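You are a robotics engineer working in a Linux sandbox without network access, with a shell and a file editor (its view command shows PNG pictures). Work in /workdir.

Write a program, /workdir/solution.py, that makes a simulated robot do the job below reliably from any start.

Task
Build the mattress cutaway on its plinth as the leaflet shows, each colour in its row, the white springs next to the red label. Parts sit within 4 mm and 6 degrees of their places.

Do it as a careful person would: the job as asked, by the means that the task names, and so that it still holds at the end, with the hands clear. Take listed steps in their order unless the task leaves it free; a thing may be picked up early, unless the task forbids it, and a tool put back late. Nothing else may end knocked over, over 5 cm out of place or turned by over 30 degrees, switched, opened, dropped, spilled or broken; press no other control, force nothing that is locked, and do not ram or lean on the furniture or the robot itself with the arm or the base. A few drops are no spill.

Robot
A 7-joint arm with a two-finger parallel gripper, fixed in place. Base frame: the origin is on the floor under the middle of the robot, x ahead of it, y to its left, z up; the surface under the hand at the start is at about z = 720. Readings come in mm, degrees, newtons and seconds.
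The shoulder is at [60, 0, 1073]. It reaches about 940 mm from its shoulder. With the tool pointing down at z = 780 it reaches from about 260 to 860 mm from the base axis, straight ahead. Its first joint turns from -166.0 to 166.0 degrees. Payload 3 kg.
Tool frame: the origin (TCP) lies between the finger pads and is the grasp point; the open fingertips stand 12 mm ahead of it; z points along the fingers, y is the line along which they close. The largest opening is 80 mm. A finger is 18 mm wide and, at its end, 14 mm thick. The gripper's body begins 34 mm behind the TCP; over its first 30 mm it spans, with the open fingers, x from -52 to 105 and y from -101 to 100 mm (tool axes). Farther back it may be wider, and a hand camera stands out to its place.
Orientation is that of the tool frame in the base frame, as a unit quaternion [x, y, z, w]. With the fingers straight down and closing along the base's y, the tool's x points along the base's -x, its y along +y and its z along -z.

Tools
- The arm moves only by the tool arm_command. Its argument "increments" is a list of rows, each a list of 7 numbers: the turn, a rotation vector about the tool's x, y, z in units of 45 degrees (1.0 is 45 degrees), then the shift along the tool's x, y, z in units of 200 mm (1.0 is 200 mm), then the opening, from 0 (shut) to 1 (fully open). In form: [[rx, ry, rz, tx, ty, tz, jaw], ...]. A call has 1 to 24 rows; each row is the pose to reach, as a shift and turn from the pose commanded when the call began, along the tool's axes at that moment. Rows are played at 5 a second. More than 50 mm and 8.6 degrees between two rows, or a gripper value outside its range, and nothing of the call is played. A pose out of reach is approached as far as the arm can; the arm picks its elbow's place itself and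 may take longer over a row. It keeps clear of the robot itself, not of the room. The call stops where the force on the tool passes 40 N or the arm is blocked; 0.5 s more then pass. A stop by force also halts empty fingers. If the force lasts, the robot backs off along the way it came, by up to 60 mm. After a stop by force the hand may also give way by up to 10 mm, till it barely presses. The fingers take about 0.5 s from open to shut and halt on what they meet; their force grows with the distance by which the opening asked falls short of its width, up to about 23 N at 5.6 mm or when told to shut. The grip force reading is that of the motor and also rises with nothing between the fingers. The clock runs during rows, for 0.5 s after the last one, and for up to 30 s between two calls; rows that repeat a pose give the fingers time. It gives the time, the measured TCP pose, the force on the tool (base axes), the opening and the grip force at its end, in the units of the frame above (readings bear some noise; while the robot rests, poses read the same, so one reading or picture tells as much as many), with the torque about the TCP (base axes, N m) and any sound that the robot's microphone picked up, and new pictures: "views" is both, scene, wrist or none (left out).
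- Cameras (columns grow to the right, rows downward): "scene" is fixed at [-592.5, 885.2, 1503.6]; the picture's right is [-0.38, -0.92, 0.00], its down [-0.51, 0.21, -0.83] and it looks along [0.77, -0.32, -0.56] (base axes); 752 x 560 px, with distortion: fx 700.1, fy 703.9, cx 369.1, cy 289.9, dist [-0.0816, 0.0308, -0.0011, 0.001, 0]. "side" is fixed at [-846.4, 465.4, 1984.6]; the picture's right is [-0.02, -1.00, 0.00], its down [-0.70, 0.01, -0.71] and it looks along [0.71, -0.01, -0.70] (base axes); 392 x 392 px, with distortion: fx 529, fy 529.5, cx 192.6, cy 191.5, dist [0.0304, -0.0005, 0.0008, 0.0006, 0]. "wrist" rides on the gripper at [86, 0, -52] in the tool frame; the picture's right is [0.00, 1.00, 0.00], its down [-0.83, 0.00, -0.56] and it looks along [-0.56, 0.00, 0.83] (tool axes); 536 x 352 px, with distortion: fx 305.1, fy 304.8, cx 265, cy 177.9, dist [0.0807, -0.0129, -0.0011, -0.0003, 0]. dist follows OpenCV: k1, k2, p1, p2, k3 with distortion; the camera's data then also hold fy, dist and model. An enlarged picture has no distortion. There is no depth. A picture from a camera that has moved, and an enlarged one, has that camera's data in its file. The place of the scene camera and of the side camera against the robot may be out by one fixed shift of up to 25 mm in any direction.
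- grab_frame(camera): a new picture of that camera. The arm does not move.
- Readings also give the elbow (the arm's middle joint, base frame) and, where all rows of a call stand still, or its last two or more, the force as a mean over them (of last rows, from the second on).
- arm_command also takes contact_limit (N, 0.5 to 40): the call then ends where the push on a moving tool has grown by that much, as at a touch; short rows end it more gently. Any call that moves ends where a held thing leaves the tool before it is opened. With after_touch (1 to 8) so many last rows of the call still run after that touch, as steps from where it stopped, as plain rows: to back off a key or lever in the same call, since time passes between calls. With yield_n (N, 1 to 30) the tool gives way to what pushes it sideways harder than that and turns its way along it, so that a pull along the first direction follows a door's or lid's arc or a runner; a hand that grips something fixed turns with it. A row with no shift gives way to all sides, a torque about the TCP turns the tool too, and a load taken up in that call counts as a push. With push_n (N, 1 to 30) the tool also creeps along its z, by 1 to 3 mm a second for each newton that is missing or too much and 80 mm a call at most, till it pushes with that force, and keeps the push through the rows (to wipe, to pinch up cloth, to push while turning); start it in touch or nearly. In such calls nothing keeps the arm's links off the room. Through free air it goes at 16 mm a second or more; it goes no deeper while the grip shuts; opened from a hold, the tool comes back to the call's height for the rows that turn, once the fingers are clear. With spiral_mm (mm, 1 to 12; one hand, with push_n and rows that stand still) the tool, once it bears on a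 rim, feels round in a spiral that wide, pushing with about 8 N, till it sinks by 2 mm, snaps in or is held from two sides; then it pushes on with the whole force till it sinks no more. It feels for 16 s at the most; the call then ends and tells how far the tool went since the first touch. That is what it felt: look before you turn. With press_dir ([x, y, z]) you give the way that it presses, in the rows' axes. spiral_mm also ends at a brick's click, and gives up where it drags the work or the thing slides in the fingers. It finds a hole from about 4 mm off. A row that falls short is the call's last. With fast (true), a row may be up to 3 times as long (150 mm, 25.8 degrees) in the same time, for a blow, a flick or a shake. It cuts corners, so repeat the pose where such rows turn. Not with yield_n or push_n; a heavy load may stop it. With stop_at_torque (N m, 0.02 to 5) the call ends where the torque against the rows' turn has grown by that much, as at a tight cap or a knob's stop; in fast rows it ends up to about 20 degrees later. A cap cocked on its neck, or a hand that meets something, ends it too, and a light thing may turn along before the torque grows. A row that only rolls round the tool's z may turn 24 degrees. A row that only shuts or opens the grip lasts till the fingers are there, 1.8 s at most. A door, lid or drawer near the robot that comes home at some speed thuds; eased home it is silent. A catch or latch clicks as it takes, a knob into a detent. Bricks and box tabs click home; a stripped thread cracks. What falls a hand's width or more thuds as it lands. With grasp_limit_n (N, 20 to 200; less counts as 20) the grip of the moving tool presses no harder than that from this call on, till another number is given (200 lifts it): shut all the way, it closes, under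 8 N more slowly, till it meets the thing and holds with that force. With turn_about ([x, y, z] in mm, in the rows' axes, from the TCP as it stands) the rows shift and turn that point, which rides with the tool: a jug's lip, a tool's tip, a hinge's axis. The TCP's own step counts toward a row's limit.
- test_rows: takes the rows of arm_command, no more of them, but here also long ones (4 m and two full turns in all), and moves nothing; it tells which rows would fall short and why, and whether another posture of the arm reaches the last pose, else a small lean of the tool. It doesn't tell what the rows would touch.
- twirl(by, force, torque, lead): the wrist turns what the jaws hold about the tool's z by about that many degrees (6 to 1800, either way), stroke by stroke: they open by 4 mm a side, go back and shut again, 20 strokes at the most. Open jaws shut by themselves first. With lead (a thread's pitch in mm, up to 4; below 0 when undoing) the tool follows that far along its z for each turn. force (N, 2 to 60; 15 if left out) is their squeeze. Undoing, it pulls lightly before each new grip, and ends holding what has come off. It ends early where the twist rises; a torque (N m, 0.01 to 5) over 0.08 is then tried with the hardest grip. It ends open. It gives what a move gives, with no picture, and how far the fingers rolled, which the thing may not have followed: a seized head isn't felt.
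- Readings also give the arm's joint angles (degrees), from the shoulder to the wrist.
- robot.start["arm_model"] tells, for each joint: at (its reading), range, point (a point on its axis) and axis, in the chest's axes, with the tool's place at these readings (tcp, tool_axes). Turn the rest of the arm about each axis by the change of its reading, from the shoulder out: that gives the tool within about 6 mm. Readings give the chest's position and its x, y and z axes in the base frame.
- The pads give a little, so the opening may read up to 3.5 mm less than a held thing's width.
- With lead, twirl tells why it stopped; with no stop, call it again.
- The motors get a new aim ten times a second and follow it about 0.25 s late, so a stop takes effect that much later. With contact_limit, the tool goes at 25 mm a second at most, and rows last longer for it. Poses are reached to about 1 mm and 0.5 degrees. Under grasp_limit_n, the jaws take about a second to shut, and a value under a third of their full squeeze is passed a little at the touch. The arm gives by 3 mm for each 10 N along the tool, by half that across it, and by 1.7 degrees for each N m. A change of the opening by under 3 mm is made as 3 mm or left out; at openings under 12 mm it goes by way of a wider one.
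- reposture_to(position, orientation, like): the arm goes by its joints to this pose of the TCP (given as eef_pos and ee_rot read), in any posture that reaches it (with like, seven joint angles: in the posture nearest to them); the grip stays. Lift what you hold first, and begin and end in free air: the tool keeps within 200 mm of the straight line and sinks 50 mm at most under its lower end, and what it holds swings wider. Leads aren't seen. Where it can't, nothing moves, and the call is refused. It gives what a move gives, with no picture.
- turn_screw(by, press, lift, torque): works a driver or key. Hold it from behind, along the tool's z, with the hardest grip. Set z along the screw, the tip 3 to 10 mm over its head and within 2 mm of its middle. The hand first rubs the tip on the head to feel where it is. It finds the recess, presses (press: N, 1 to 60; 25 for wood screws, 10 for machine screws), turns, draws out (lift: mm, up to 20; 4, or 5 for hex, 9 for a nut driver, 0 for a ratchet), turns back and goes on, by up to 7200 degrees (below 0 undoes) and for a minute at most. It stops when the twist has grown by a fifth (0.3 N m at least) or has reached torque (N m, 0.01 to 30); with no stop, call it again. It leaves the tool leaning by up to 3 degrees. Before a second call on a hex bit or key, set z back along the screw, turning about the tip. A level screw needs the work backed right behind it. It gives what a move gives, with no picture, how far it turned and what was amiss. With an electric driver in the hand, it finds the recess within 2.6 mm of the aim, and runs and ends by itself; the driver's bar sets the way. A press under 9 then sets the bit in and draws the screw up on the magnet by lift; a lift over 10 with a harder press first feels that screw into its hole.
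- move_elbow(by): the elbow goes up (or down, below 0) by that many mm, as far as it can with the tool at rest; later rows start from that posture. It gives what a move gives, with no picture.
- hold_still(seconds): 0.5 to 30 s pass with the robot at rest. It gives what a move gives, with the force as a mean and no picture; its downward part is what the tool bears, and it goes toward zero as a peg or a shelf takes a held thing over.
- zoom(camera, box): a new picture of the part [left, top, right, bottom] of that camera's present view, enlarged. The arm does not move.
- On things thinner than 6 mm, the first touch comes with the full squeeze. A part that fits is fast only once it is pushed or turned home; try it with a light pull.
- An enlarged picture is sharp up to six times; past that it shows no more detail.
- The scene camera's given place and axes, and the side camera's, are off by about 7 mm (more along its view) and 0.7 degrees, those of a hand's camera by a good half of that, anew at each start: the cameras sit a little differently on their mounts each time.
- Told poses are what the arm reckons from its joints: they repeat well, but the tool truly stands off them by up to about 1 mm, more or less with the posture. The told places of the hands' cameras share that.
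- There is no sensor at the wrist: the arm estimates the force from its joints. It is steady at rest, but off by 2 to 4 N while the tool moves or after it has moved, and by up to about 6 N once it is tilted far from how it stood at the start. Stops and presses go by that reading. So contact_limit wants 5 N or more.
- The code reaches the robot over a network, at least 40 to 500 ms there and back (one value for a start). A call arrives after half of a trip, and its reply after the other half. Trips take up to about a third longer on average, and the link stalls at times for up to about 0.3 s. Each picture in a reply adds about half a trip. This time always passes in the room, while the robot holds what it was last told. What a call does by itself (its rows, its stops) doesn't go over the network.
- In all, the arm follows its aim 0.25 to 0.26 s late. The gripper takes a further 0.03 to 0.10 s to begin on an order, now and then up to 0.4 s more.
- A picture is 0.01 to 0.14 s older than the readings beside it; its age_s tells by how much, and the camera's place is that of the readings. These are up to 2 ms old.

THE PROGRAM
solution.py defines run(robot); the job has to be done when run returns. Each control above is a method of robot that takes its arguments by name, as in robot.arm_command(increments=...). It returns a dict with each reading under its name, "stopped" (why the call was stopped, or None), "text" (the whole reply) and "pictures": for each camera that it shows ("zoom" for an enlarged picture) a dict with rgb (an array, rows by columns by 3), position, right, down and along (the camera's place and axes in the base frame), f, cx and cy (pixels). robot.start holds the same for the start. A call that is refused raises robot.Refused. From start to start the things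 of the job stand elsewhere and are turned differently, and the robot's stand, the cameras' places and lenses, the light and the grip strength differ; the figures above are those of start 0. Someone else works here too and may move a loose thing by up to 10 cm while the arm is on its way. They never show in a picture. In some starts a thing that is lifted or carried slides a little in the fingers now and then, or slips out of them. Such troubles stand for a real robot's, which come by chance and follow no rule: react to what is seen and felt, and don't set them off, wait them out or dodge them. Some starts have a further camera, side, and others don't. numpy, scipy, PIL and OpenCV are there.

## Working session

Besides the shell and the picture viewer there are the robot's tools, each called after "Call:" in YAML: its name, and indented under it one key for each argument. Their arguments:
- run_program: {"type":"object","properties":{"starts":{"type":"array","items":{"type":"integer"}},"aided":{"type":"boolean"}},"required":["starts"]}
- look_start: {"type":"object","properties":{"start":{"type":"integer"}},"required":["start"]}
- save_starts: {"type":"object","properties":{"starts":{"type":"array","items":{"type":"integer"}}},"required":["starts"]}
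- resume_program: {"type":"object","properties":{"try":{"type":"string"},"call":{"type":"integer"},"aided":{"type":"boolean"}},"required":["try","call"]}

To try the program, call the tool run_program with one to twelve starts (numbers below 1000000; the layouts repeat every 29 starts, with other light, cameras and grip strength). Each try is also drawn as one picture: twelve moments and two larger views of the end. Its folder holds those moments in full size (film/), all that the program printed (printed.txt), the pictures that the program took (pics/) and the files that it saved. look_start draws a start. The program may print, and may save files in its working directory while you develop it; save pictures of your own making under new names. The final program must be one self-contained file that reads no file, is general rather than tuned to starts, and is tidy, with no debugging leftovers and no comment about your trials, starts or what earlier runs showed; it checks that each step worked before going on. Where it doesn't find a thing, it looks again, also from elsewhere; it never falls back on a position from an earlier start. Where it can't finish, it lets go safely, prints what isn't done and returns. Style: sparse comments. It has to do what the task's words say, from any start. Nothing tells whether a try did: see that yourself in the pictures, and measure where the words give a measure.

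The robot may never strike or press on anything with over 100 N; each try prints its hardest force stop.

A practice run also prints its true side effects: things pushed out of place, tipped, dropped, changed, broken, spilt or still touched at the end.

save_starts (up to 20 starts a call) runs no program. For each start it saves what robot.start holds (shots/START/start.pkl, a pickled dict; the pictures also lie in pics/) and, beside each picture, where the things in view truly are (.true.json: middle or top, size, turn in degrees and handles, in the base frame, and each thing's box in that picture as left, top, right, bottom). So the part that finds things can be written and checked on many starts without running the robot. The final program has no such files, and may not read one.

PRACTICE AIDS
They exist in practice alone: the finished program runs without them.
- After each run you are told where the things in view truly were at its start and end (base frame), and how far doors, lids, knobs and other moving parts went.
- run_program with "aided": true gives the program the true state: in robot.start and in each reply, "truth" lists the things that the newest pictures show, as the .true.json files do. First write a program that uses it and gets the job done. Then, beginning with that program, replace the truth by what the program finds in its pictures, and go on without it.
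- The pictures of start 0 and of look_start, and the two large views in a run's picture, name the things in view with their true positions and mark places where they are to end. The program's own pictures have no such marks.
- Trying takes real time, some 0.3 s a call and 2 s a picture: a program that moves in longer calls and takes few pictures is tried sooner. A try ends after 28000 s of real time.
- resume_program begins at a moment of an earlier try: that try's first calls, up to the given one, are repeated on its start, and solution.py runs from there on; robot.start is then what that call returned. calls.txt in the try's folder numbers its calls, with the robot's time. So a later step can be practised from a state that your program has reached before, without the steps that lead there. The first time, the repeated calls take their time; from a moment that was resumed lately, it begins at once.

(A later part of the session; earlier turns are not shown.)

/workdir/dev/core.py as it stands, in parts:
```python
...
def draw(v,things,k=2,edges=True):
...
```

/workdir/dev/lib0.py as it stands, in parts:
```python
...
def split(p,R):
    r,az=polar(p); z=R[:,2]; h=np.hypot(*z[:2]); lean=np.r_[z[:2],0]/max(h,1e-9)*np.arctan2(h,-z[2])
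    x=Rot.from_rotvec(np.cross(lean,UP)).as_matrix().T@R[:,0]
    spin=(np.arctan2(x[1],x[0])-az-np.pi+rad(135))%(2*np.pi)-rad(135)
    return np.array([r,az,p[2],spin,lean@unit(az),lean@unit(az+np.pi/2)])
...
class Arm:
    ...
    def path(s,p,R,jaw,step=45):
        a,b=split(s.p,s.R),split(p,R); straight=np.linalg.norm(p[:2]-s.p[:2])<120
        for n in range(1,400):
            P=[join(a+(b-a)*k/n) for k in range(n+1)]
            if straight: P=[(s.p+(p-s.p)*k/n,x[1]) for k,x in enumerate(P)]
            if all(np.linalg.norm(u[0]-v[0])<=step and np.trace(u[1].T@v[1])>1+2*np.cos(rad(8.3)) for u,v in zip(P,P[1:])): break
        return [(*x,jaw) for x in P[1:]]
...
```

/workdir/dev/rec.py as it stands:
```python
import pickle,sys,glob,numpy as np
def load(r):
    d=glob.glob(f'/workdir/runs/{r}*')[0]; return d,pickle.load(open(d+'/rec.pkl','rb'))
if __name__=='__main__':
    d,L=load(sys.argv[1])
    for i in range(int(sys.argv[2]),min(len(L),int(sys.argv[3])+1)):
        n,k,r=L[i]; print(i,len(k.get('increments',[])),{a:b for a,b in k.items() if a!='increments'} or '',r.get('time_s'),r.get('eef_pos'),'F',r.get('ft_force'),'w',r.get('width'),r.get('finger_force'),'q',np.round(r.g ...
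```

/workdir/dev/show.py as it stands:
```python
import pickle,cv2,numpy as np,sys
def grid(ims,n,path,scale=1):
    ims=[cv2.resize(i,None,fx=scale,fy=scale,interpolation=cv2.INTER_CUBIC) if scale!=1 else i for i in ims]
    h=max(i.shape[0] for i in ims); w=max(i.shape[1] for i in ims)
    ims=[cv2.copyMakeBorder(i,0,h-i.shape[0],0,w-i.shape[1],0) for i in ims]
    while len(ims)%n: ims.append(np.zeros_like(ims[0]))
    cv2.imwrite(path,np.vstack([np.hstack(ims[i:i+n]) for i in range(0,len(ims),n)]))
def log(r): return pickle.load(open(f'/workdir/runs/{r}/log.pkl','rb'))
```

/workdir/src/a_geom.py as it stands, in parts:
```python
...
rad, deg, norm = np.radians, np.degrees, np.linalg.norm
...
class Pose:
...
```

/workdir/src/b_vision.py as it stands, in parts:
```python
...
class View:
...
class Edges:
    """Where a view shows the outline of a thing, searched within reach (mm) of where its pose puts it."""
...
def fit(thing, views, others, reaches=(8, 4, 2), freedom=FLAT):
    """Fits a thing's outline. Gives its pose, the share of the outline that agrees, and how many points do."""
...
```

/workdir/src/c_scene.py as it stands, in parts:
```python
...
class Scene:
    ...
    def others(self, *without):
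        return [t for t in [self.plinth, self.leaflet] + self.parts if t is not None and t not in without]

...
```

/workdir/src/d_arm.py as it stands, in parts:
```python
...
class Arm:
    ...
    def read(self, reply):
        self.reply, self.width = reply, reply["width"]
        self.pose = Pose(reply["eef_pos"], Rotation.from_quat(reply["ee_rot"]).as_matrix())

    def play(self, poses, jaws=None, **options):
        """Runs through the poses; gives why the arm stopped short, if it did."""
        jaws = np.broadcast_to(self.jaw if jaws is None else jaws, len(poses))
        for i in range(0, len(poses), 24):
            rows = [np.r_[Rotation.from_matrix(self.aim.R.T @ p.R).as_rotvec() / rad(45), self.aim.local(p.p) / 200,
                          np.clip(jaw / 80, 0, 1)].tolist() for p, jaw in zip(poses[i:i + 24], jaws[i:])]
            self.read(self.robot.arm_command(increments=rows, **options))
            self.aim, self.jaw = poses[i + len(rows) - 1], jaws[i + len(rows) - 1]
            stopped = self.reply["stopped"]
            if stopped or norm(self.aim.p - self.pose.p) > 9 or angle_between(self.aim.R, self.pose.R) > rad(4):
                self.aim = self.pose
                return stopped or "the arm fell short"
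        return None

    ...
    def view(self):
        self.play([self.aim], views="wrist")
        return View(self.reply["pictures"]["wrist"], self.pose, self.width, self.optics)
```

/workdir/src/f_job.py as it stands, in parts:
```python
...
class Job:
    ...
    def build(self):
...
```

Call:
run_program:
  starts: [1,3,8,13,24,25,26,28]
  aided: true

```text
start 1: the program ran to its end; ended at 79 s after 31 calls; force stops 0; side effects: cutaway strip2 is still touched; picture: runs/013_start1/film.png
truly, at the start (base frame, mm): sample plinth middle [425.0, 448.0, 736.0], turned 140.0 degrees; pocket spring middle [159.0, 641.0, 762.0], turned 161.0 degrees; pocket spring middle [42.0, 611.0, 762.0], turned 17.0 degrees; pocket spring middle [307.0, 627.0, 762.0], turned 111.0 degrees; pocket spring middle [202.0, 416.0, 762.0], turned -157.0 degrees; pocket spring middle [187.0, 804.0, 762.0], turned -157.0 degrees; pocket spring middle [234.0, 528.0, 762.0], turned -87.0 degrees; pocket spring middle [236.0, 684.0, 762.0], turned -1.0 degrees; pocket spring middle [115.0, 532.0, 762.0], turned -58.0 degrees; pocket spring middle [92.0, 692.0, 762.0], turned 120.0 degrees; foam edge rail middle [749.0, 89.0, 762.0], turned -97.0 degrees; foam edge rail middle [916.0, 237.0, 762.0], turned -180.0 degrees; foam strip middle [543.0, 163.0, 731.0], turned -31.0 degrees; foam strip middle [630.0, 259.0, 731.0], turned -44.0 degrees; foam strip middle [346.0, 298.0, 731.0], turned 139.0 degrees; quilted top panel middle [760.0, 383.0, 738.0], turned -7.0 degrees
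truly, at the end (base frame, mm): sample plinth middle [425.0, 448.0, 736.0], turned 140.0 degrees; pocket spring middle [159.0, 641.0, 762.0], turned 161.0 degrees; pocket spring middle [42.0, 611.0, 762.0], turned 17.0 degrees; pocket spring middle [307.0, 627.0, 762.0], turned 111.0 degrees; pocket spring middle [202.0, 416.0, 762.0], turned -157.0 degrees; pocket spring middle [187.0, 804.0, 762.0], turned -157.0 degrees; pocket spring middle [234.0, 528.0, 762.0], turned -87.0 degrees; pocket spring middle [236.0, 684.0, 762.0], turned -1.0 degrees; pocket spring middle [115.0, 532.0, 762.0], turned -58.0 degrees; pocket spring middle [92.0, 692.0, 762.0], turned 120.0 degrees; foam edge rail middle [749.0, 89.0, 762.0], turned -97.0 degrees; foam edge rail middle [916.0, 237.0, 762.0], turned -180.0 degrees; foam strip middle [543.0, 163.0, 731.0], turned -31.0 degrees; foam strip middle [630.0, 259.0, 731.0], turned -44.0 degrees; foam strip middle [346.0, 298.0, 731.0], turned 139.0 degrees; quilted top panel middle [760.0, 383.0, 738.0], turned -7.0 degrees
 line 1117, in run
    _run(rec)
    ~~~~^^^^^
  File "solution.py", line 1060, in run
    Job(robot).build()
    ~~~~~~~~~~~~~~~~^^
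  File "solution.py", line 1045, in build
    self.make_room()
    ~~~~~~~~~~~~~~^^
  File "solution.py", line 1041, in make_room
    self.set_aside(self.scene.others() + stack)
    ~~~~~~~~~~~~~~^^^^^^^^^^^^^^^^^^^^^^^^^^^^^
  File "solution.py", line 1018, in set_aside
    raise Trouble("no free place on the bench")
<run_path>.Trouble: no free place on the bench

calls 32 robot s 78 cpu 18

start 3: the program ran to its end; ended at 287 s after 125 calls; force stops 0; side effects: none; picture: runs/013_start3/film.png
truly, at the start (base frame, mm): sample plinth middle [453.0, 297.0, 736.0], turned 29.0 degrees; pocket spring middle [415.0, 606.0, 762.0], turned -11.0 degrees; pocket spring middle [338.0, 669.0, 762.0], turned -22.0 degrees; pocket spring middle [555.0, 514.0, 762.0], turned 1.0 degrees; pocket spring middle [321.0, 490.0, 762.0], turned 124.0 degrees; pocket spring middle [488.0, 603.0, 762.0], turned -106.0 degrees; pocket spring middle [473.0, 518.0, 762.0], turned 135.0 degrees; pocket spring middle [575.0, 616.0, 762.0], turned 70.0 degrees; pocket spring middle [313.0, 590.0, 762.0], turned 22.0 degrees; pocket spring middle [436.0, 699.0, 762.0], turned 68.0 degrees; foam edge rail middle [454.0, -216.0, 762.0], turned 31.0 degrees; foam edge rail middle [615.0, -225.0, 762.0], turned 97.0 degrees; foam strip middle [390.0, 27.0, 731.0], turned -89.0 degrees; foam strip middle [505.0, 21.0, 731.0], turned -75.0 degrees; foam strip middle [311.0, -18.0, 731.0], turned -90.0 degrees; quilted top panel middle [694.0, -51.0, 738.0], turned -108.0 degrees
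truly, at the end (base frame, mm): sample plinth middle [453.0, 297.0, 736.0], turned 29.0 degrees; pocket spring middle [323.0, 579.0, 762.0], turned -10.0 degrees; pocket spring middle [338.0, 669.0, 762.0], turned -22.0 degrees; pocket spring middle [555.0, 514.0, 762.0], turned 1.0 degrees; pocket spring middle [321.0, 490.0, 762.0], turned 124.0 degrees; pocket spring middle [488.0, 603.0, 762.0], turned -106.0 degrees; pocket spring middle [473.0, 518.0, 762.0], turned 135.0 degrees; pocket spring middle [575.0, 616.0, 762.0], turned 73.0 degrees; pocket spring middle [380.0, 319.0, 784.0], turned -41.0 degrees; pocket spring middle [474.0, 371.0, 784.0], turned -160.0 degrees; foam edge rail middle [539.0, 341.0, 789.0], turned -151.0 degrees; foam edge rail middle [370.0, 249.0, 789.0], turned -152.0 degrees; foam strip middle [390.0, 27.0, 731.0], turned -89.0 degrees; foam strip middle [505.0, 21.0, 731.0], turned -75.0 degrees; foam strip middle [311.0, -18.0, 731.0], turned -90.0 degrees; quilted top panel middle [694.0, -51.0, 738.0], turned -108.0 degrees
Trouble: stopped in row 5: the held thing left the tool; the commanded pose is now the measured one
^^^^^
  File "solution.py", line 1096, in g
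    r = f(self, *a, **k); after(self, pre, r, *a, **k); return r
  File "solution.py", line 987, in put
    self.go(tool + UP * rise)
    ~~~~~~~^^^^^^^^^^^^^^^^^^
  File "solution.py", line 879, in go
    arm.move(*corners, goal, jaw=jaw)
    ~~~~~~~~^^^^^^^^^^^^^^^^^^^^^^^^^
  File "solution.py", line 622, in move
    raise Trouble(stopped)
<run_path>.Trouble: stopped in row 5: the held thing left the tool; the commanded pose is now the measured one

calls 126 robot s 285 cpu 20

start 8: the program ran to its end; ended at 512 s after 247 calls; force stops 1, the hardest at 40 N; side effects: cutaway strip1 is still touched; picture: runs/013_start8/film.png
truly, at the start (base frame, mm): sample plinth middle [422.0, 375.0, 736.0], turned -135.0 degrees; pocket spring middle [214.0, 586.0, 762.0], turned -53.0 degrees; pocket spring middle [71.0, 582.0, 762.0], turned -155.0 degrees; pocket spring middle [366.0, 574.0, 762.0], turned 128.0 degrees; pocket spring middle [209.0, 434.0, 762.0], turned 158.0 degrees; pocket spring middle [149.0, 739.0, 762.0], turned -145.0 degrees; pocket spring middle [307.0, 613.0, 762.0], turned -132.0 degrees; pocket spring middle [234.0, 711.0, 762.0], turned -173.0 degrees; pocket spring middle [279.0, 503.0, 762.0], turned -139.0 degrees; pocket spring middle [88.0, 677.0, 762.0], turned -161.0 degrees; foam edge rail middle [667.0, 64.0, 762.0], turned 156.0 degrees; foam edge rail middle [810.0, 132.0, 762.0], turned -167.0 degrees; foam strip middle [570.0, 208.0, 731.0], turned -48.0 degrees; foam strip middle [658.0, 290.0, 731.0], turned -61.0 degrees; foam strip middle [507.0, 141.0, 731.0], turned -40.0 degrees; quilted top panel middle [788.0, 421.0, 738.0], turned 121.0 degrees
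truly, at the end (base frame, mm): sample plinth middle [422.0, 375.0, 736.0], turned -135.0 degrees; pocket spring middle [424.0, 453.0, 784.0], turned 15.0 degrees; pocket spring middle [346.0, 374.0, 784.0], turned 155.0 degrees; pocket spring middle [383.0, 413.0, 784.0], turned 116.0 degrees; pocket spring middle [460.0, 415.0, 784.0], turned 51.0 degrees; pocket spring middle [423.0, 376.0, 784.0], turned 175.0 degrees; pocket spring middle [384.0, 337.0, 784.0], turned -173.0 degrees; pocket spring middle [461.0, 339.0, 784.0], turned 130.0 degrees; pocket spring middle [422.0, 299.0, 784.0], turned 161.0 degrees; pocket spring middle [499.0, 377.0, 784.0], turned 130.0 degrees; foam edge rail middle [491.0, 443.0, 784.0], turned -135.0 degrees; foam edge rail middle [356.0, 306.0, 784.0], turned -134.0 degrees; foam strip middle [570.0, 208.0, 731.0], turned -48.0 degrees; foam strip middle [659.0, 290.0, 731.0], turned -61.0 degrees; foam strip middle [461.0, 338.0, 838.0], turned -135.0 degrees; quilted top panel middle [788.0, 421.0, 738.0], turned 121.0 degrees
Trouble: the fingers did not close on the teal part
Trouble: the fingers did not close on the teal part
Trouble: the fingers did not close on the cream part
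Trouble: stopped in row 1: the held thing left the tool; the commanded pose is now the measured one
^^^^^
  File "solution.py", line 1096, in g
    r = f(self, *a, **k); after(self, pre, r, *a, **k); return r
  File "solution.py", line 987, in put
    self.go(tool + UP * rise)
    ~~~~~~~^^^^^^^^^^^^^^^^^^
  File "solution.py", line 879, in go
    arm.move(*corners, goal, jaw=jaw)
    ~~~~~~~~^^^^^^^^^^^^^^^^^^^^^^^^^
  File "solution.py", line 622, in move
    raise Trouble(stopped)
<run_path>.Trouble: stopped in row 1: the held thing left the tool; the commanded pose is now the measured one

calls 248 robot s 511 cpu 30

start 13: the program ran to its end; ended at 566 s after 281 calls; force stops 0; side effects: none; picture: runs/013_start13/film.png
truly, at the start (base frame, mm): sample plinth middle [422.0, 319.0, 736.0], turned 33.0 degrees; pocket spring middle [162.0, 489.0, 762.0], turned 125.0 degrees; pocket spring middle [36.0, 505.0, 762.0], turned 95.0 degrees; pocket spring middle [345.0, 508.0, 762.0], turned 55.0 degrees; pocket spring middle [192.0, 376.0, 762.0], turned 179.0 degrees; pocket spring middle [268.0, 711.0, 762.0], turned 64.0 degrees; pocket spring middle [268.0, 434.0, 762.0], turned -133.0 degrees; pocket spring middle [271.0, 575.0, 762.0], turned 43.0 degrees; pocket spring middle [115.0, 434.0, 762.0], turned 37.0 degrees; pocket spring middle [138.0, 590.0, 762.0], turned 74.0 degrees; foam edge rail middle [813.0, 25.0, 762.0], turned -40.0 degrees; foam edge rail middle [746.0, 55.0, 762.0], turned -52.0 degrees; foam strip middle [569.0, 61.0, 731.0], turned -45.0 degrees; foam strip middle [626.0, 162.0, 731.0], turned -39.0 degrees; foam strip middle [525.0, 4.0, 731.0], turned -46.0 degrees; quilted top panel middle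 [769.0, 270.0, 738.0], turned 66.0 degrees
truly, at the end (base frame, mm): sample plinth middle [422.0, 319.0, 736.0], turned 33.0 degrees; pocket spring middle [497.0, 307.0, 784.0], turned 73.0 degrees; pocket spring middle [438.0, 395.0, 784.0], turned -30.0 degrees; pocket spring middle [393.0, 365.0, 784.0], turned -11.0 degrees; pocket spring middle [347.0, 335.0, 784.0], turned 2.0 degrees; foam edge rail middle [348.0, 256.0, 790.0], turned 34.0 degrees; foam edge rail middle [503.0, 371.0, 784.0], turned 33.0 degrees; foam strip middle [453.0, 273.0, 843.0], turned -149.0 degrees; foam strip middle [419.0, 329.0, 841.0], turned -146.0 degrees; foam strip middle [387.0, 376.0, 839.0], turned -147.0 degrees; quilted top panel middle [408.0, 345.0, 871.0], turned 33.0 degrees; mattress cutaway leaflet middle [529.0, 587.0, 853.0], turned -47.0 degrees
calls 282 robot s 565 cpu 32

start 24: the program ran to its end; ended at 564 s after 251 calls; force stops 0; side effects: none; picture: runs/013_start24/film.png
truly, at the start (base frame, mm): sample plinth middle [503.0, 454.0, 736.0], turned -49.0 degrees; pocket spring middle [228.0, 605.0, 762.0], turned -25.0 degrees; pocket spring middle [134.0, 599.0, 762.0], turned -49.0 degrees; pocket spring middle [403.0, 629.0, 762.0], turned -28.0 degrees; pocket spring middle [364.0, 361.0, 762.0], turned 132.0 degrees; pocket spring middle [265.0, 782.0, 762.0], turned 2.0 degrees; pocket spring middle [331.0, 578.0, 762.0], turned 159.0 degrees; pocket spring middle [333.0, 728.0, 762.0], turned 49.0 degrees; pocket spring middle [263.0, 486.0, 762.0], turned 73.0 degrees; pocket spring middle [215.0, 702.0, 762.0], turned 126.0 degrees; foam edge rail middle [820.0, 86.0, 762.0], turned 80.0 degrees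; foam edge rail middle [913.0, 225.0, 762.0], turned -149.0 degrees; foam strip middle [631.0, 221.0, 731.0], turned -44.0 degrees; foam strip middle [690.0, 272.0, 731.0], turned -41.0 degrees; foam strip middle [488.0, 225.0, 731.0], turned 136.0 degrees; quilted top panel middle [826.0, 380.0, 738.0], turned 47.0 degrees
truly, at the end (base frame, mm): sample plinth middle [503.0, 454.0, 736.0], turned -49.0 degrees; pocket spring middle [498.0, 377.0, 784.0], turned 25.0 degrees; pocket spring middle [427.0, 460.0, 784.0], turned -76.0 degrees; pocket spring middle [462.0, 418.0, 784.0], turned -48.0 degrees; foam edge rail middle [440.0, 525.0, 784.0], turned 131.0 degrees; foam edge rail middle [566.0, 381.0, 784.0], turned 131.0 degrees; foam strip middle [462.0, 418.0, 838.0], turned -49.0 degrees; foam strip middle [502.0, 455.0, 838.0], turned -49.0 degrees; foam strip middle [543.0, 490.0, 838.0], turned 131.0 degrees; quilted top panel middle [524.0, 471.0, 867.0], turned 131.0 degrees; mattress cutaway leaflet middle [582.0, 704.0, 853.0], turned -40.0 degrees
Trouble: the white part is no longer where it was
calls 252 robot s 562 cpu 31

start 25: the program ran to its end; ended at 572 s after 252 calls; force stops 0; side effects: none; picture: runs/013_start25/film.png
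truly, at the start (base frame, mm): sample plinth middle [448.0, 348.0, 736.0], turned -125.0 degrees; pocket spring middle [239.0, 568.0, 762.0], turned -52.0 degrees; pocket spring middle [99.0, 572.0, 762.0], turned 56.0 degrees; pocket spring middle [398.0, 533.0, 762.0], turned 159.0 degrees; pocket spring middle [242.0, 397.0, 762.0], turned -118.0 degrees; pocket spring middle [299.0, 733.0, 762.0], turned 10.0 degrees; pocket spring middle [293.0, 511.0, 762.0], turned -163.0 degrees; pocket spring middle [340.0, 610.0, 762.0], turned 49.0 degrees; pocket spring middle [163.0, 529.0, 762.0], turned -46.0 degrees; pocket spring middle [195.0, 637.0, 762.0], turned 109.0 degrees; foam edge rail middle [723.0, -26.0, 762.0], turned -39.0 degrees; foam edge rail middle [939.0, 141.0, 762.0], turned -160.0 degrees; foam strip middle [646.0, 131.0, 731.0], turned -41.0 degrees; foam strip middle [697.0, 189.0, 731.0], turned -45.0 degrees; foam strip middle [550.0, 87.0, 731.0], turned 124.0 degrees; quilted top panel middle [774.0, 266.0, 738.0], turned -45.0 degrees
truly, at the end (base frame, mm): sample plinth middle [448.0, 348.0, 736.0], turned -125.0 degrees; pocket spring middle [373.0, 334.0, 784.0], turned -79.0 degrees; pocket spring middle [436.0, 424.0, 784.0], turned -57.0 degrees; pocket spring middle [403.0, 380.0, 784.0], turned 177.0 degrees; pocket spring middle [461.0, 273.0, 784.0], turned 8.0 degrees; pocket spring middle [523.0, 362.0, 784.0], turned -103.0 degrees; pocket spring middle [493.0, 316.0, 784.0], turned 66.0 degrees; foam edge rail middle [503.0, 426.0, 784.0], turned 55.0 degrees; foam edge rail middle [393.0, 269.0, 784.0], turned -125.0 degrees; foam strip middle [404.0, 380.0, 838.0], turned -125.0 degrees; foam strip middle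 [448.0, 349.0, 838.0], turned -125.0 degrees; foam strip middle [493.0, 318.0, 838.0], turned 55.0 degrees; quilted top panel middle [472.0, 336.0, 867.0], turned -125.0 degrees; mattress cutaway leaflet middle [612.0, 585.0, 853.0], turned -46.0 degrees
calls 253 robot s 571 cpu 31

start 26: the program ran to its end; ended at 547 s after 258 calls; force stops 0; side effects: none; picture: runs/013_start26/film.png
truly, at the start (base frame, mm): sample plinth middle [475.0, 391.0, 736.0], turned -23.0 degrees; pocket spring middle [268.0, 594.0, 762.0], turned -39.0 degrees; pocket spring middle [122.0, 582.0, 762.0], turned 18.0 degrees; pocket spring middle [520.0, 607.0, 762.0], turned -161.0 degrees; pocket spring middle [303.0, 508.0, 762.0], turned 152.0 degrees; pocket spring middle [319.0, 743.0, 762.0], turned 51.0 degrees; pocket spring middle [364.0, 629.0, 762.0], turned -134.0 degrees; pocket spring middle [399.0, 697.0, 762.0], turned -90.0 degrees; pocket spring middle [195.0, 538.0, 762.0], turned 49.0 degrees; pocket spring middle [232.0, 674.0, 762.0], turned -130.0 degrees; foam edge rail middle [780.0, 76.0, 762.0], turned 136.0 degrees; foam edge rail middle [927.0, 197.0, 762.0], turned 140.0 degrees; foam strip middle [675.0, 167.0, 731.0], turned -45.0 degrees; foam strip middle [720.0, 236.0, 731.0], turned -49.0 degrees; foam strip middle [604.0, 116.0, 731.0], turned -51.0 degrees; quilted top panel middle [810.0, 302.0, 738.0], turned -45.0 degrees
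truly, at the end (base frame, mm): sample plinth middle [475.0, 391.0, 736.0], turned -23.0 degrees; pocket spring middle [504.0, 322.0, 784.0], turned -138.0 degrees; pocket spring middle [453.0, 344.0, 784.0], turned -133.0 degrees; foam edge rail middle [386.0, 429.0, 784.0], turned 157.0 degrees; foam edge rail middle [562.0, 353.0, 784.0], turned 157.0 degrees; foam strip middle [453.0, 342.0, 838.0], turned -23.0 degrees; foam strip middle [475.0, 393.0, 838.0], turned -24.0 degrees; foam strip middle [496.0, 443.0, 838.0], turned -23.0 degrees; quilted top panel middle [484.0, 418.0, 867.0], turned -23.0 degrees; mattress cutaway leaflet middle [684.0, 648.0, 853.0], turned -45.0 degrees
calls 259 robot s 545 cpu 34

start 28: the program ran to its end; ended at 398 s after 183 calls; force stops 1, the hardest at 40 N; side effects: none; picture: runs/013_start28/film.png
truly, at the start (base frame, mm): sample plinth middle [431.0, 363.0, 736.0], turned -42.0 degrees; pocket spring middle [169.0, 600.0, 762.0], turned -51.0 degrees; pocket spring middle [8.0, 535.0, 762.0], turned -2.0 degrees; pocket spring middle [363.0, 563.0, 762.0], turned -67.0 degrees; pocket spring middle [201.0, 449.0, 762.0], turned 93.0 degrees; pocket spring middle [200.0, 701.0, 762.0], turned 125.0 degrees; pocket spring middle [286.0, 496.0, 762.0], turned -47.0 degrees; pocket spring middle [311.0, 617.0, 762.0], turned -122.0 degrees; pocket spring middle [111.0, 516.0, 762.0], turned 38.0 degrees; pocket spring middle [58.0, 644.0, 762.0], turned -14.0 degrees; foam edge rail middle [692.0, 33.0, 762.0], turned -57.0 degrees; foam edge rail middle [828.0, 201.0, 762.0], turned 170.0 degrees; foam strip middle [563.0, 124.0, 731.0], turned -43.0 degrees; foam strip middle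 [621.0, 192.0, 731.0], turned -45.0 degrees; foam strip middle [449.0, 115.0, 731.0], turned -48.0 degrees; quilted top panel middle [746.0, 330.0, 738.0], turned -129.0 degrees
truly, at the end (base frame, mm): sample plinth middle [431.0, 363.0, 736.0], turned -42.0 degrees; pocket spring middle [355.0, 361.0, 784.0], turned -82.0 degrees; pocket spring middle [437.0, 288.0, 784.0], turned -144.0 degrees; pocket spring middle [507.0, 367.0, 784.0], turned -119.0 degrees; foam edge rail middle [359.0, 427.0, 784.0], turned -42.0 degrees; foam edge rail middle [502.0, 299.0, 784.0], turned 138.0 degrees; foam strip middle [563.0, 124.0, 731.0], turned -43.0 degrees; foam strip middle [621.0, 192.0, 731.0], turned -45.0 degrees; foam strip middle [449.0, 118.0, 731.0], turned -46.0 degrees; quilted top panel middle [746.0, 330.0, 738.0], turned -129.0 degrees
Trouble: stopped in row 4: the held thing left the tool; the commanded pose is now the measured one
^^^^^
  File "solution.py", line 1096, in g
    r = f(self, *a, **k); after(self, pre, r, *a, **k); return r
  File "solution.py", line 987, in put
    self.go(tool + UP * rise)
    ~~~~~~~^^^^^^^^^^^^^^^^^^
  File "solution.py", line 879, in go
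    arm.move(*corners, goal, jaw=jaw)
    ~~~~~~~~^^^^^^^^^^^^^^^^^^^^^^^^^
  File "solution.py", line 622, in move
    raise Trouble(stopped)
<run_path>.Trouble: stopped in row 4: the held thing left the tool; the commanded pose is now the measured one

calls 184 robot s 397 cpu 33
```

```bash
cd /workdir; c(){ sed -e 's/ err / /; s/ seen / /; s/  */ /g; s/\[ /[/g; s/ \]/]/g; s/ y0.0 t0//g; s/ the commanded pose.*//' | cut -c1-135; }; for s in 3 8 13 28; do echo == $s; grep -v '^  File\|^    \|^Trace\|^$' runs/013_start$s/dev.txt | { if [ $s = 13 ] || [ $s = 3 ]; then grep -v "pick.* \(green\|blue\|white\) "; else tail -11; fi; } | c; done; for s in 24 25 26; do echo == $s; grep "rail\|teal\|cream\|pink\|panel\|TROU\|SOUND" runs/013_start$s/dev.txt | c; done
```

```text
== 3
survey c24 parts 15 mount [-0.5 -2.5 -0.8 -0.4 0.1 0.1 0.8] plinth [0.2 -0.3 8.] y0.4 t0 bench [486. 297.]
pick c28 t82 rail [-1.2 -0.1 0.] y-0.5 t0 w 13.5 9.6 st [30. -0. 0.] str 517
 put c50 rail gap [7.4, 6.9, 4.7, 4.7, 4.2, 4.4] tip [-0. 0.] True [-0.5 -1.2] TRUE [0.1 -1.7 5.] y-1.0 t4
pick c56 t143 rail [1.5 -0.7 0.] y-0.4 t0 w 14.0 8.4 st [-30. -0. -0.] str 369
 put c83 rail gap [5.6, 6.4, 5.7, 4.5, 4.5, 4.2] tip [0. -0.] True [0.2 -1.6] TRUE [0.6 -3.2 5.] y-0.0 t4
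 put c97 green gap [0.0] tip [0. -0.] True [-0.5 -0.8] TRUE [0.8 0.6 0.]
 put c115 green gap [0.1] tip [0. -0.] True [0.4 -0.3] TRUE [0.2 0.5 0.]
 STOP call 122 stopped in row 5: the held thing left the tool;
 TROUBLE c122 stopped in row 5: the held thing left the tool;
<run_path>.Trouble: stopped in row 5: the held thing left the tool;
== 8
 STOP call 210 stopped in row 1: the held thing left the tool;
 TROUBLE c211 the fingers did not close on the teal part
 STOP call 216 stopped in row 1: the held thing left the tool;
 TROUBLE c217 the fingers did not close on the teal part
pick c222 t468 teal [-0.3 0.6 0.] y0.3 t0 w 33.2 6.9 st [122. 0. 0.] str 400
 put c231 teal gap [0.0] tip [-0. 0.] True [0.5 -0.8] TRUE [-1.4 -0.2 0.]
 TROUBLE c237 the fingers did not close on the cream part
pick c243 t510 cream [0.1 0.4 0.] w 32.6 10.1 st [93. 0. -0.] str 590
 STOP call 244 stopped in row 1: the held thing left the tool;
 TROUBLE c244 stopped in row 1: the held thing left the tool;
<run_path>.Trouble: stopped in row 1: the held thing left the tool;
== 13
survey c24 parts 15 mount [0.9 -4.2 -5.6 -0.5 -0. 0.3 0.4] plinth [-2. -0.5 8.] y-0.4 t0 bench [486.7 297.9]
pick c28 t74 rail [-2.7 -0. 0.] y-0.1 t0 w 13.6 10.6 st [48. 0. 0.] str 669
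 put c43 rail gap [5.5, 4.0, 3.9] tip [0. 0.] True [-0. -1.7] TRUE [1.4 -4.2 5.] y0.0 t4
pick c48 t115 rail [-2.8 0.2 0.] y-0.2 t0 w 13.6 11.1 st [33. 0. 0.] str 606
 put c59 rail gap [0.0] tip [0. 0.] True [-0.5 0.8] TRUE [0.2 -0.5 0.]
 put c75 green gap [-0.2] tip [-0. -0.] True [-1.2 0.2] TRUE [-0.2 0.3 0.]
 put c90 green gap [-0.1] tip [0. 0.] True [-0.9 0.2] TRUE [0.3 0.2 0.]
 put c106 green gap [0.5] tip [-0. 0.] True [-0.6 -0.] TRUE [0.7 0.4 0.]
 put c120 blue gap [-0.1] tip [8. -8.] False [0. 0.] TRUE [0.2 1.6 0.]
 put c138 blue gap [-1.0] tip [-8. -8.] True [-1. -0.3] TRUE [0.1 0.7 0.]
 put c154 blue gap [0.0] tip [-4. 0.] True [0.2 0.3] TRUE [1.9 1.1 0.]
 put c172 white gap [-0.8] tip [8. -8.] False [0. 0.] TRUE [1.7 0.9 0.]
 put c190 white gap [-0.5] tip [-6. -6.] True [-0.1 1.6] TRUE [2.4 3.1 0.]
 put c206 white gap [-0.1] tip [-0. -4.] True [0.2 0.5] TRUE [1.8 1.6 0.]
pick c213 t444 teal [1.2 1. 0.] y0.2 t0 w 33.8 5.9 st [133. 0. 0.] str 398
 put c223 teal gap [0.9] tip [0. -0.] True [1.8 2.2] TRUE [1. 2.6 1.5] y1.0 t4
pick c230 t477 cream [0.8 1.5 0.] y-0.5 t0 w 33.6 6.8 st [126. -0. 0.] str 517
 put c241 cream gap [-1.0] tip [0. -14.] True [2.1 1.] TRUE [1.4 0.3 3.5] y2.0 t4
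pick c248 t511 pink [1.3 0.5 0.] y-0.0 t0 w 33.4 5.5 st [128. -0. 0.] str 443
 put c258 pink gap [-1.9] tip [0. -16.] True [1.8 2.] TRUE [1.2 0.8 5.5] y-1.0 t4
pick c265 t543 panel [0.7 0.8 0.] y0.6 t0 w 6.0 29.9 st [45. 0. 0.] str 679
 put c277 panel gap [1.6] tip [0. -0.] True [4.1 1.6] TRUE [2.4 2.4 3.5] y0.0 t4
== 28
 put c134 blue gap [-0.3] tip [-0. -4.] True [0.3 -0.] TRUE [-0.7 0.7 0.]
pick c139 t307 white [0.8 -0.7 0.] w 45.8 25.8 st [50. -0. -0.] str 527
 put c147 white gap [-0.3] tip [6. -6.] True [-0.2 1.1] TRUE [-1.1 1.7 0.]
pick c152 t335 white [-0.2 -0.7 0.] w 45.5 26.4 st [45. 0. 0.] str 455
 put c161 white gap [-0.2] tip [-6. -6.] True [-0.1 0.8] TRUE [0.7 2.3 0.]
pick c166 t368 white [0.7 -0.4 0.] w 45.5 25.6 st [12. -0. -0.] str 556
 put c174 white gap [-0.2] tip [4. -0.] True [-0.7 -0.1] TRUE [-1.4 0.3 0.]
pick c179 t396 teal [-0.6 0.2 0.] y0.5 t0 w 34.5 7.0 st [115. 0. -0.] str 340
 STOP call 180 stopped in row 4: the held thing left the tool;
 TROUBLE c180 stopped in row 4: the held thing left the tool;
<run_path>.Trouble: stopped in row 4: the held thing left the tool;
== 24
pick c29 t80 rail [2.4 -1.4 0.] y0.6 t0 w 13.0 12.4 st [-17. 0. 0.] str 682
 put c40 rail gap [-0.2] tip [0. -0.] True [0.9 0.3] TRUE [1.1 -1. 0.]
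pick c46 t121 rail [1.6 1.6 0.] y0.2 t0 w 13.0 11.8 st [104. 37. 0.] str 667
 put c57 rail gap [2.0] tip [0. -0.] True [-0.2 -1.3] TRUE [0.4 -0.3 0.]
 TROUBLE c140 the white part is no longer where it was
pick c198 t457 teal [3.2 -0. 0.] y-0.3 t0 w 33.2 4.9 st [109. 0. -0.] str 415
 put c206 teal gap [0.2] tip [0. 0.] True [0.1 0.1] TRUE [-0.3 0.6 0.]
pick c211 t484 cream [2.2 -0.3 0.] y-0.0 t0 w 33.2 6.1 st [116. 0. -0.] str 611
 put c220 cream gap [-1.1] tip [0. -16.] True [-0.3 -0.6] TRUE [-1.4 -0.1 0.]
pick c225 t511 pink [2.3 0. 0.] y0.5 t0 w 33.2 5.1 st [115. 0. 0.] str 539
 put c233 pink gap [-2.5] tip [0. -16.] True [0.3 -0.7] TRUE [0.3 -0.6 0.]
pick c238 t541 panel [0.2 1.7 0.] y0.3 t0 w 6.0 44.5 st [21. 28. 11.] str 705
 put c247 panel gap [-1.1] tip [0. 0.] True [0.8 0.1] TRUE [0.9 0. 0.]
== 25
pick c27 t76 rail [-1.1 0.3 0.] y0.3 t0 w 13.0 14.9 st [53. 0. 0.] str 580
 put c50 rail gap [6.4, 6.5, 7.0, 7.9, 1.1] tip [0. -0.] True [0.1 -1.5] TRUE [0.6 0.3 0.]
pick c56 t134 rail [-1.5 -0.7 0.] y1.5 t0 w 13.3 13.3 st [95. 37. -5.] str 667
 put c65 rail gap [1.2] tip [-0. -0.] True [0.2 0.7] TRUE [0.8 -0.6 0.]
pick c198 t456 teal [1.1 -1. 0.] y-0.4 t0 w 33.6 7.2 st [114. -0. 0.] str 428
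 put c206 teal gap [0.0] tip [0. 0.] True [0.1 0.2] TRUE [-1.2 0.1 0.]
pick c211 t485 cream [0.4 -0.2 0.] y0.1 t0 w 33.6 7.3 st [118. -0. 0.] str 590
 put c220 cream gap [-1.6] tip [0. -16.] True [0.5 -0.6] TRUE [-0.8 -0.6 0.]
pick c225 t517 pink [0.6 -1. 0.] y-0.4 t0 w 33.6 7.1 st [127. -0. 0.] str 526
 put c234 pink gap [-1.6] tip [0. -16.] True [0.1 -0.1] TRUE [-1. -0.4 0.]
pick c239 t549 panel [3.1 0.5 0.] y0.5 t0 w 6.1 37.3 st [114. -0. 0.] str 685
 put c248 panel gap [-1.0] tip [0. -0.] True [0.6 0.2] TRUE [-3.9 -0.4 0.]
== 26
pick c28 t78 rail [-1.5 0.2 0.] y-0.0 t0 w 14.1 12.2 st [40. 0. 0.] str 640
 put c37 rail gap [0.0] tip [-0. 0.] True [0. 0.7] TRUE [-0.8 0.2 0.]
pick c43 t113 rail [-1.7 -0.1 0.] y-0.2 t0 w 14.1 11.3 st [39. 31. 25.] str 691
 put c53 rail gap [-0.4] tip [0. 0.] True [-0.5 0.9] TRUE [-1.1 -1. 0.]
pick c198 t435 teal [1.4 0.2 0.] y-0.2 t0 w 35.2 8.1 st [117. 0. 0.] str 485
 put c206 teal gap [0.1] tip [-0. 0.] True [-0.4 0.9] TRUE [-1. 2.1 0.]
pick c212 t464 cream [1. 0.2 0.] y0.5 t0 w 35.7 8.3 st [111. -0. -0.] str 625
 put c220 cream gap [-1.7] tip [0. -16.] True [0.1 0.7] TRUE [-0.4 0.9 0.] y-1.0 t0
pick c226 t491 pink [1. -0.2 0.] w 35.5 7.6 st [120. 0. 0.] str 563
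 put c236 pink gap [-2.0] tip [0. -16.] True [0.3 -0.7] TRUE [-1.1 0.3 0.]
pick c243 t522 panel [2.1 0.6 0.] y-0.5 t0 w 6.0 23.3 st [113. 12. -28.] str 704
 put c254 panel gap [-0.7] tip [0. -0.] True [0.1 0.8] TRUE [-2.3 1.4 0.]
```

```bash
cd /workdir; cat > dev/rp.py <<'E'
from core import *
from rec import load
class End(BaseException): pass
class Replay:
    class Refused(Exception): pass
    def __init__(s,run,upto=None):
        s.dir,s.L=load(run); s.i=0; s.upto=upto or len(s.L)-1; s.start=s.reply(0); s.warned=False
    def reply(s,i):
        r=dict(s.L[i][2]); r['pictures']={k:dict(v,rgb=cv2.imread(f'{s.dir}/pics/{i:03d}_{k}.png')[...,::-1].copy()) for k,v in r['pictures'].items()}; return r
    def arm_command(s,**k): return s.next('arm_command',k)
    def move_elbow(s,**k): return s.next('move_elbow',k)
    def next(s,n,k):
        s.i+=1
        if s.i>s.upto: raise End
        if not s.warned and (n!=s.L[s.i][0] or len(k.get('increments',[]))!=len(s.L[s.i][1].get('increments',[]))): print('diverged at',s.i); s.warned=True
        return s.reply(s.i)
    def view(s,i,optics):
        r=s.reply(i); return View(r['pictures']['wrist'],Pose(r['eef_pos'],Rotation.from_quat(r['ee_rot']).as_matrix()),r['width'],optics)
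    def pics(s): return [i for i,(n,k,r) in enumerate(s.L) if i and 'wrist' in r['pictures']]
def upto(run,n):
    R=Replay(run,n); j=Job(R)
    try: j.build()
    except End: pass
    return R,j
def truth_of(R,i,kind,p):
    nm=dict(green='spring',blue='spring',white='spring',teal='strip',cream='strip',pink='strip').get(kind,kind)
    t=min([t for t in R.L[i][2]['truth'] if nm in t['name']],key=lambda t:norm(np.array(t['centre'][:2])-p[:2])); return t
def marks(v,thing,others,k=3,reach=3):
    im=draw(v,[thing],k); e=Edges(v,thing,others,reach)
    for u in e.pixels: cv2.circle(im,tuple(np.round((u+.5)*k-.5).astype(int)),1,(0,255,0),-1)
    return im
E
cat > dev/t8.py <<'E'
from rp import *
ims=[]
R,j=upto('013_start25',None); P=R.pics(); print(P[-4:])
pn=j.scene.parts[-1]; v=R.view(P[-2],j.arm.optics) if False else R.view(248,j.arm.optics); ims.append(marks(v,pn,j.scene.others(pn),2))
R,j=upto('013_start25',238); pn=[p for p in j.scene.parts if p.kind=='panel'][0]; i=[x for x in R.pics() if x<238][-1]; ims.append(marks(R.view(i,j.arm.optics),pn,[],2)); print(truth_of(R,i,'panel',pn.pose.p),pn.pose.p)
R,j=upto('013_start13',27); i=[x for x in R.pics() if x<28][-1]; v=R.view(i,j.arm.optics); pn=min([p for p in j.scene.parts if p.kind=='rail'],key=lambda p:norm(p.pose.p-v.tool.p)); ims.append(marks(v,pn,[],2))
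R,j=upto('013_start13',120); pn=j.scene.parts[-1]; v=R.view(120,j.arm.optics); print(fit(pn,[v],j.scene.others(pn))[1:]); ims.append(marks(v,pn,j.scene.others(pn),2))
sheet(ims,2,'a.jpg',.8)
E
cd dev; python3 t8.py; python3 rec.py 013_start3 119 122; python3 rec.py 013_start28 178 180
```

```text
119 3  280.6 [574.1, 616.1, 828.8] F [-0.4, 1.0, 1.4] w 64.1 0.1 q [49, 60, 2, 64, -4, 47, 6] 
120 7 {'contact_limit': 6.0} 282.8 [573.7, 615.6, 796.6] F [-0.8, 0.6, 0.2] w 64.1 0.1 q [49, 63, 2, 62, -4, 45, 6] 
121 1  284.0 [573.7, 615.6, 796.7] F [-0.4, 0.6, 0.3] w 45.5 25.3 q [49, 63, 2, 62, -4, 45, 6] 
122 20  285.8 [574.0, 616.0, 899.1] F [0.1, -0.1, 1.0] w 32.9 0.0 q [48, 53, 3, 65, -4, 52, 6] stopped in row 5: the held thing left the tool; the commanded pose is 
178 5 {'contact_limit': 6.0} 395.1 [448.7, 115.0, 741.9] F [-0.2, -1.5, 1.7] w 69.9 0.0 q [26, 25, -4, 150, 20, 5, -131] 
179 1  396.1 [448.7, 115.4, 742.7] F [-0.4, -1.3, 3.2] w 34.5 7.0 q [26, 25, -4, 150, 20, 5, -131] 
180 18  397.4 [448.1, 115.3, 840.4] F [0.9, -1.7, -1.9] w 31.9 0.1 q [36, 5, -18, 156, 4, 19, -118] stopped in row 4: the held thing left the tool; the commanded pose is [ WARN:0@0.464] global loadsave.cpp:275 findDecoder imread_('/workdir/runs/013_start25/pics/003_wrist.png'): can't open/read file: check file path/integrity
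Traceback (most recent call last):
  File "/workdir/dev/t8.py", line 3, in <module>
    R,j=upto('013_start25',None); P=R.pics(); print(P[-4:])
        ~~~~^^^^^^^^^^^^^^^^^^^^
  File "/workdir/dev/rp.py", line 22, in upto
    try: j.build()
         ~~~~~~~^^
  File "/workdir/src/f_job.py", line 198, in build
    self.survey()
    ~~~~~~~~~~~^^
  File "/workdir/src/f_job.py", line 58, in survey
    views += self.sweep(side)
             ~~~~~~~~~~^^^^^^
  File "/workdir/src/f_job.py", line 52, in sweep
    views.append(arm.view())
                 ~~~~~~~~^^
  File "/workdir/src/d_arm.py", line 117, in view
    self.play([self.aim], views="wrist")
    ~~~~~~~~~^^^^^^^^^^^^^^^^^^^^^^^^^^^
  File "/workdir/src/d_arm.py", line 78, in play
    self.read(self.robot.arm_command(increments=rows, **options))
              ~~~~~~~~~~~~~~~~~~~~~~^^^^^^^^^^^^^^^^^^^^^^^^^^^^
  File "/workdir/dev/rp.py", line 10, in arm_command
    def arm_command(s,**k): return s.next('arm_command',k)
                                   ~~~~~~^^^^^^^^^^^^^^^^^
  File "/workdir/dev/rp.py", line 16, in next
    return s.reply(s.i)
           ~~~~~~~^^^^^
  File "/workdir/dev/rp.py", line 9, in reply
    r=dict(s.L[i][2]); r['pictures']={k:dict(v,rgb=cv2.imread(f'{s.dir}/pics/{i:03d}_{k}.png')[...,::-1].copy()) for k,v in r['pictures'].items()}; return r
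                                                   ~~~~~~~~~~~~~~~~~~~~~~~~~~~~~~~~~~~~~~~~~~~^^^^^^^^^^
TypeError: 'NoneType' object is not subscriptable
```

View /workdir/dev/a.jpg

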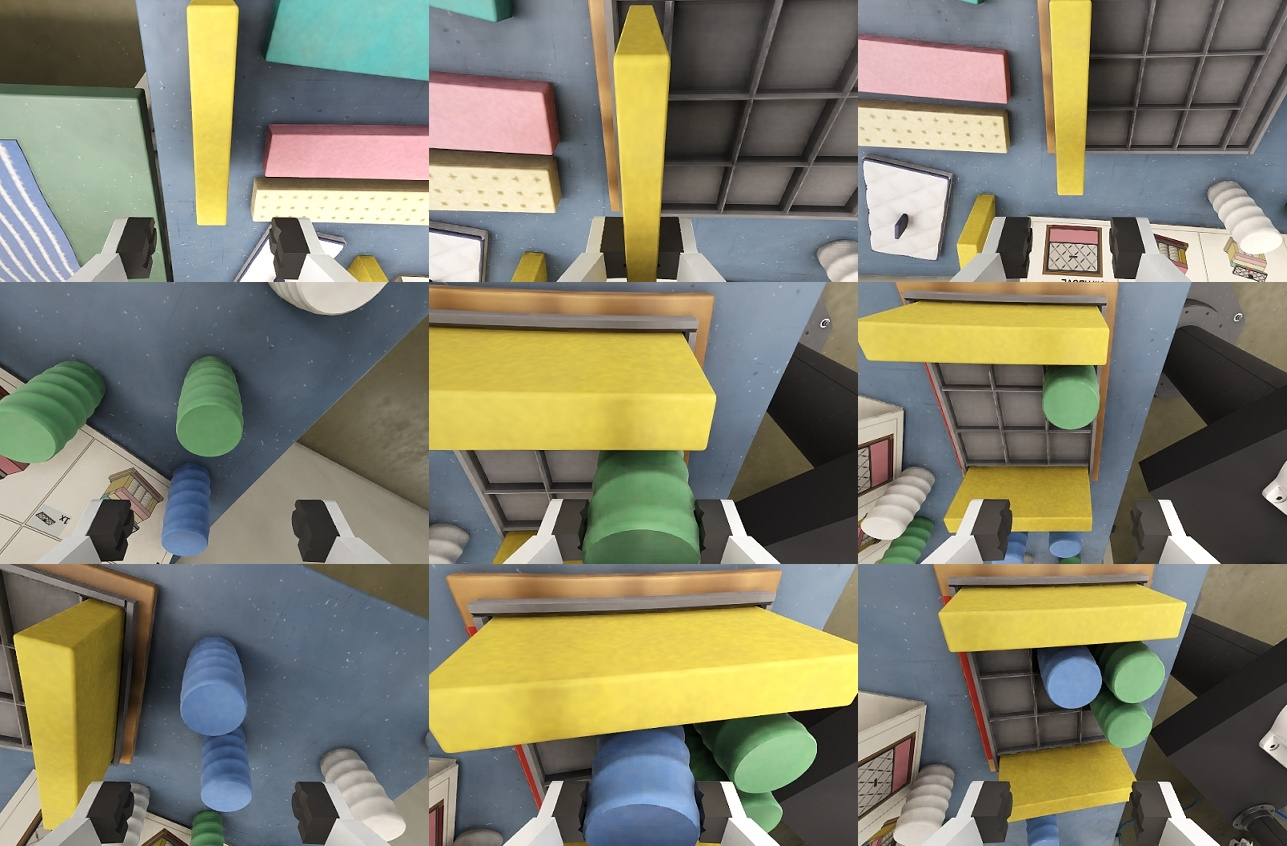

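```bash
cd /workdir; ls runs/013_start25/pics | grep -v json | tr '\n' ' '; python3 -c "
import sys; sys.path.insert(0,'dev'); from rec import *
d,L=load('013_start25'); print([i for i,x in enumerate(L) if x[2]['pictures']])"; du -sh runs/013_start25
```

```text
000_scene.png 000_side.png 000_wrist.png 004_wrist.png 006_wrist.png 009_wrist.png 011_wrist.png 014_wrist.png 016_wrist.png 019_wrist.png 022_wrist.png 025_wrist.png 027_wrist.png 031_wrist.png 040_wrist.png 065_wrist.png 068_wrist.png 077_wrist.png 084_wrist.png 087_wrist.png 093_wrist.png 100_wrist.png 102_wrist.png 109_wrist.png 116_wrist.png 118_wrist.png 124_wrist.png 132_wrist.png 135_wrist.png 141_wrist.png 148_wrist.png 151_wrist.png 156_wrist.png 163_wrist.png 165_wrist.png 174_wrist.png 182_wrist.png 186_wrist.png 192_wrist.png 199_wrist.png 201_wrist.png 208_wrist.png 214_wrist.png 217_wrist.png 224_wrist.png 231_wrist.png 233_wrist.png 238_wrist.png 245_wrist.png 247_wrist.png 254_wrist.png 260_wrist.png 262_wrist.png 269_wrist.png 275_wrist.png 277_wrist.png 284_wrist.png 290_wrist.png 292_scene.png 293_wrist.png 294_side.png [0, 3, 5, 7, 9, 11, 13, 15, 17, 19, 21, 23, 30, 50, 52, 59, 65, 67, 72, 78, 80, 85, 91, 93, 98, 105, 107, 113, 119, 121, 126, 132, 134, 142, 149, 152, 158, 164, 166, 172, 178, 180, 187, 193, 195, 200, 206, 208, 214, 220, 222, 228, 234, 236, 242, 248, 250, 251, 252]
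22M	runs/013_start25
```

```bash
cd /workdir/dev; python3 - <<'E'
s=open('rp.py').read()
s=s.replace("s.dir,s.L=load(run); s.i=0;","s.dir,s.L=load(run); s.i=0; s.num=dict(zip([i for i,x in enumerate(s.L) if x[2]['pictures']],sorted({int(f.split('/')[-1].split('_')[0]) for f in glob.glob(s.dir+'/pics/*.png')})));")
s=s.replace("{i:03d}_{k}","{s.num[i]:03d}_{k}")
open('rp.py','w').write(s)
E
python3 t8.py
```

```text
[236, 242, 248, 251]
{'name': 'quilted top panel', 'centre': [774.0, 266.0, 738.0], 'size': [214.0, 106.0, 37.0], 'yaw': -45.0, 'tilt': 0, 'foot_top_z': [720.0, 757.0]} [776.49 264.14 727.5 ]
(np.float64(0.5490196078431373), np.int64(28))
```

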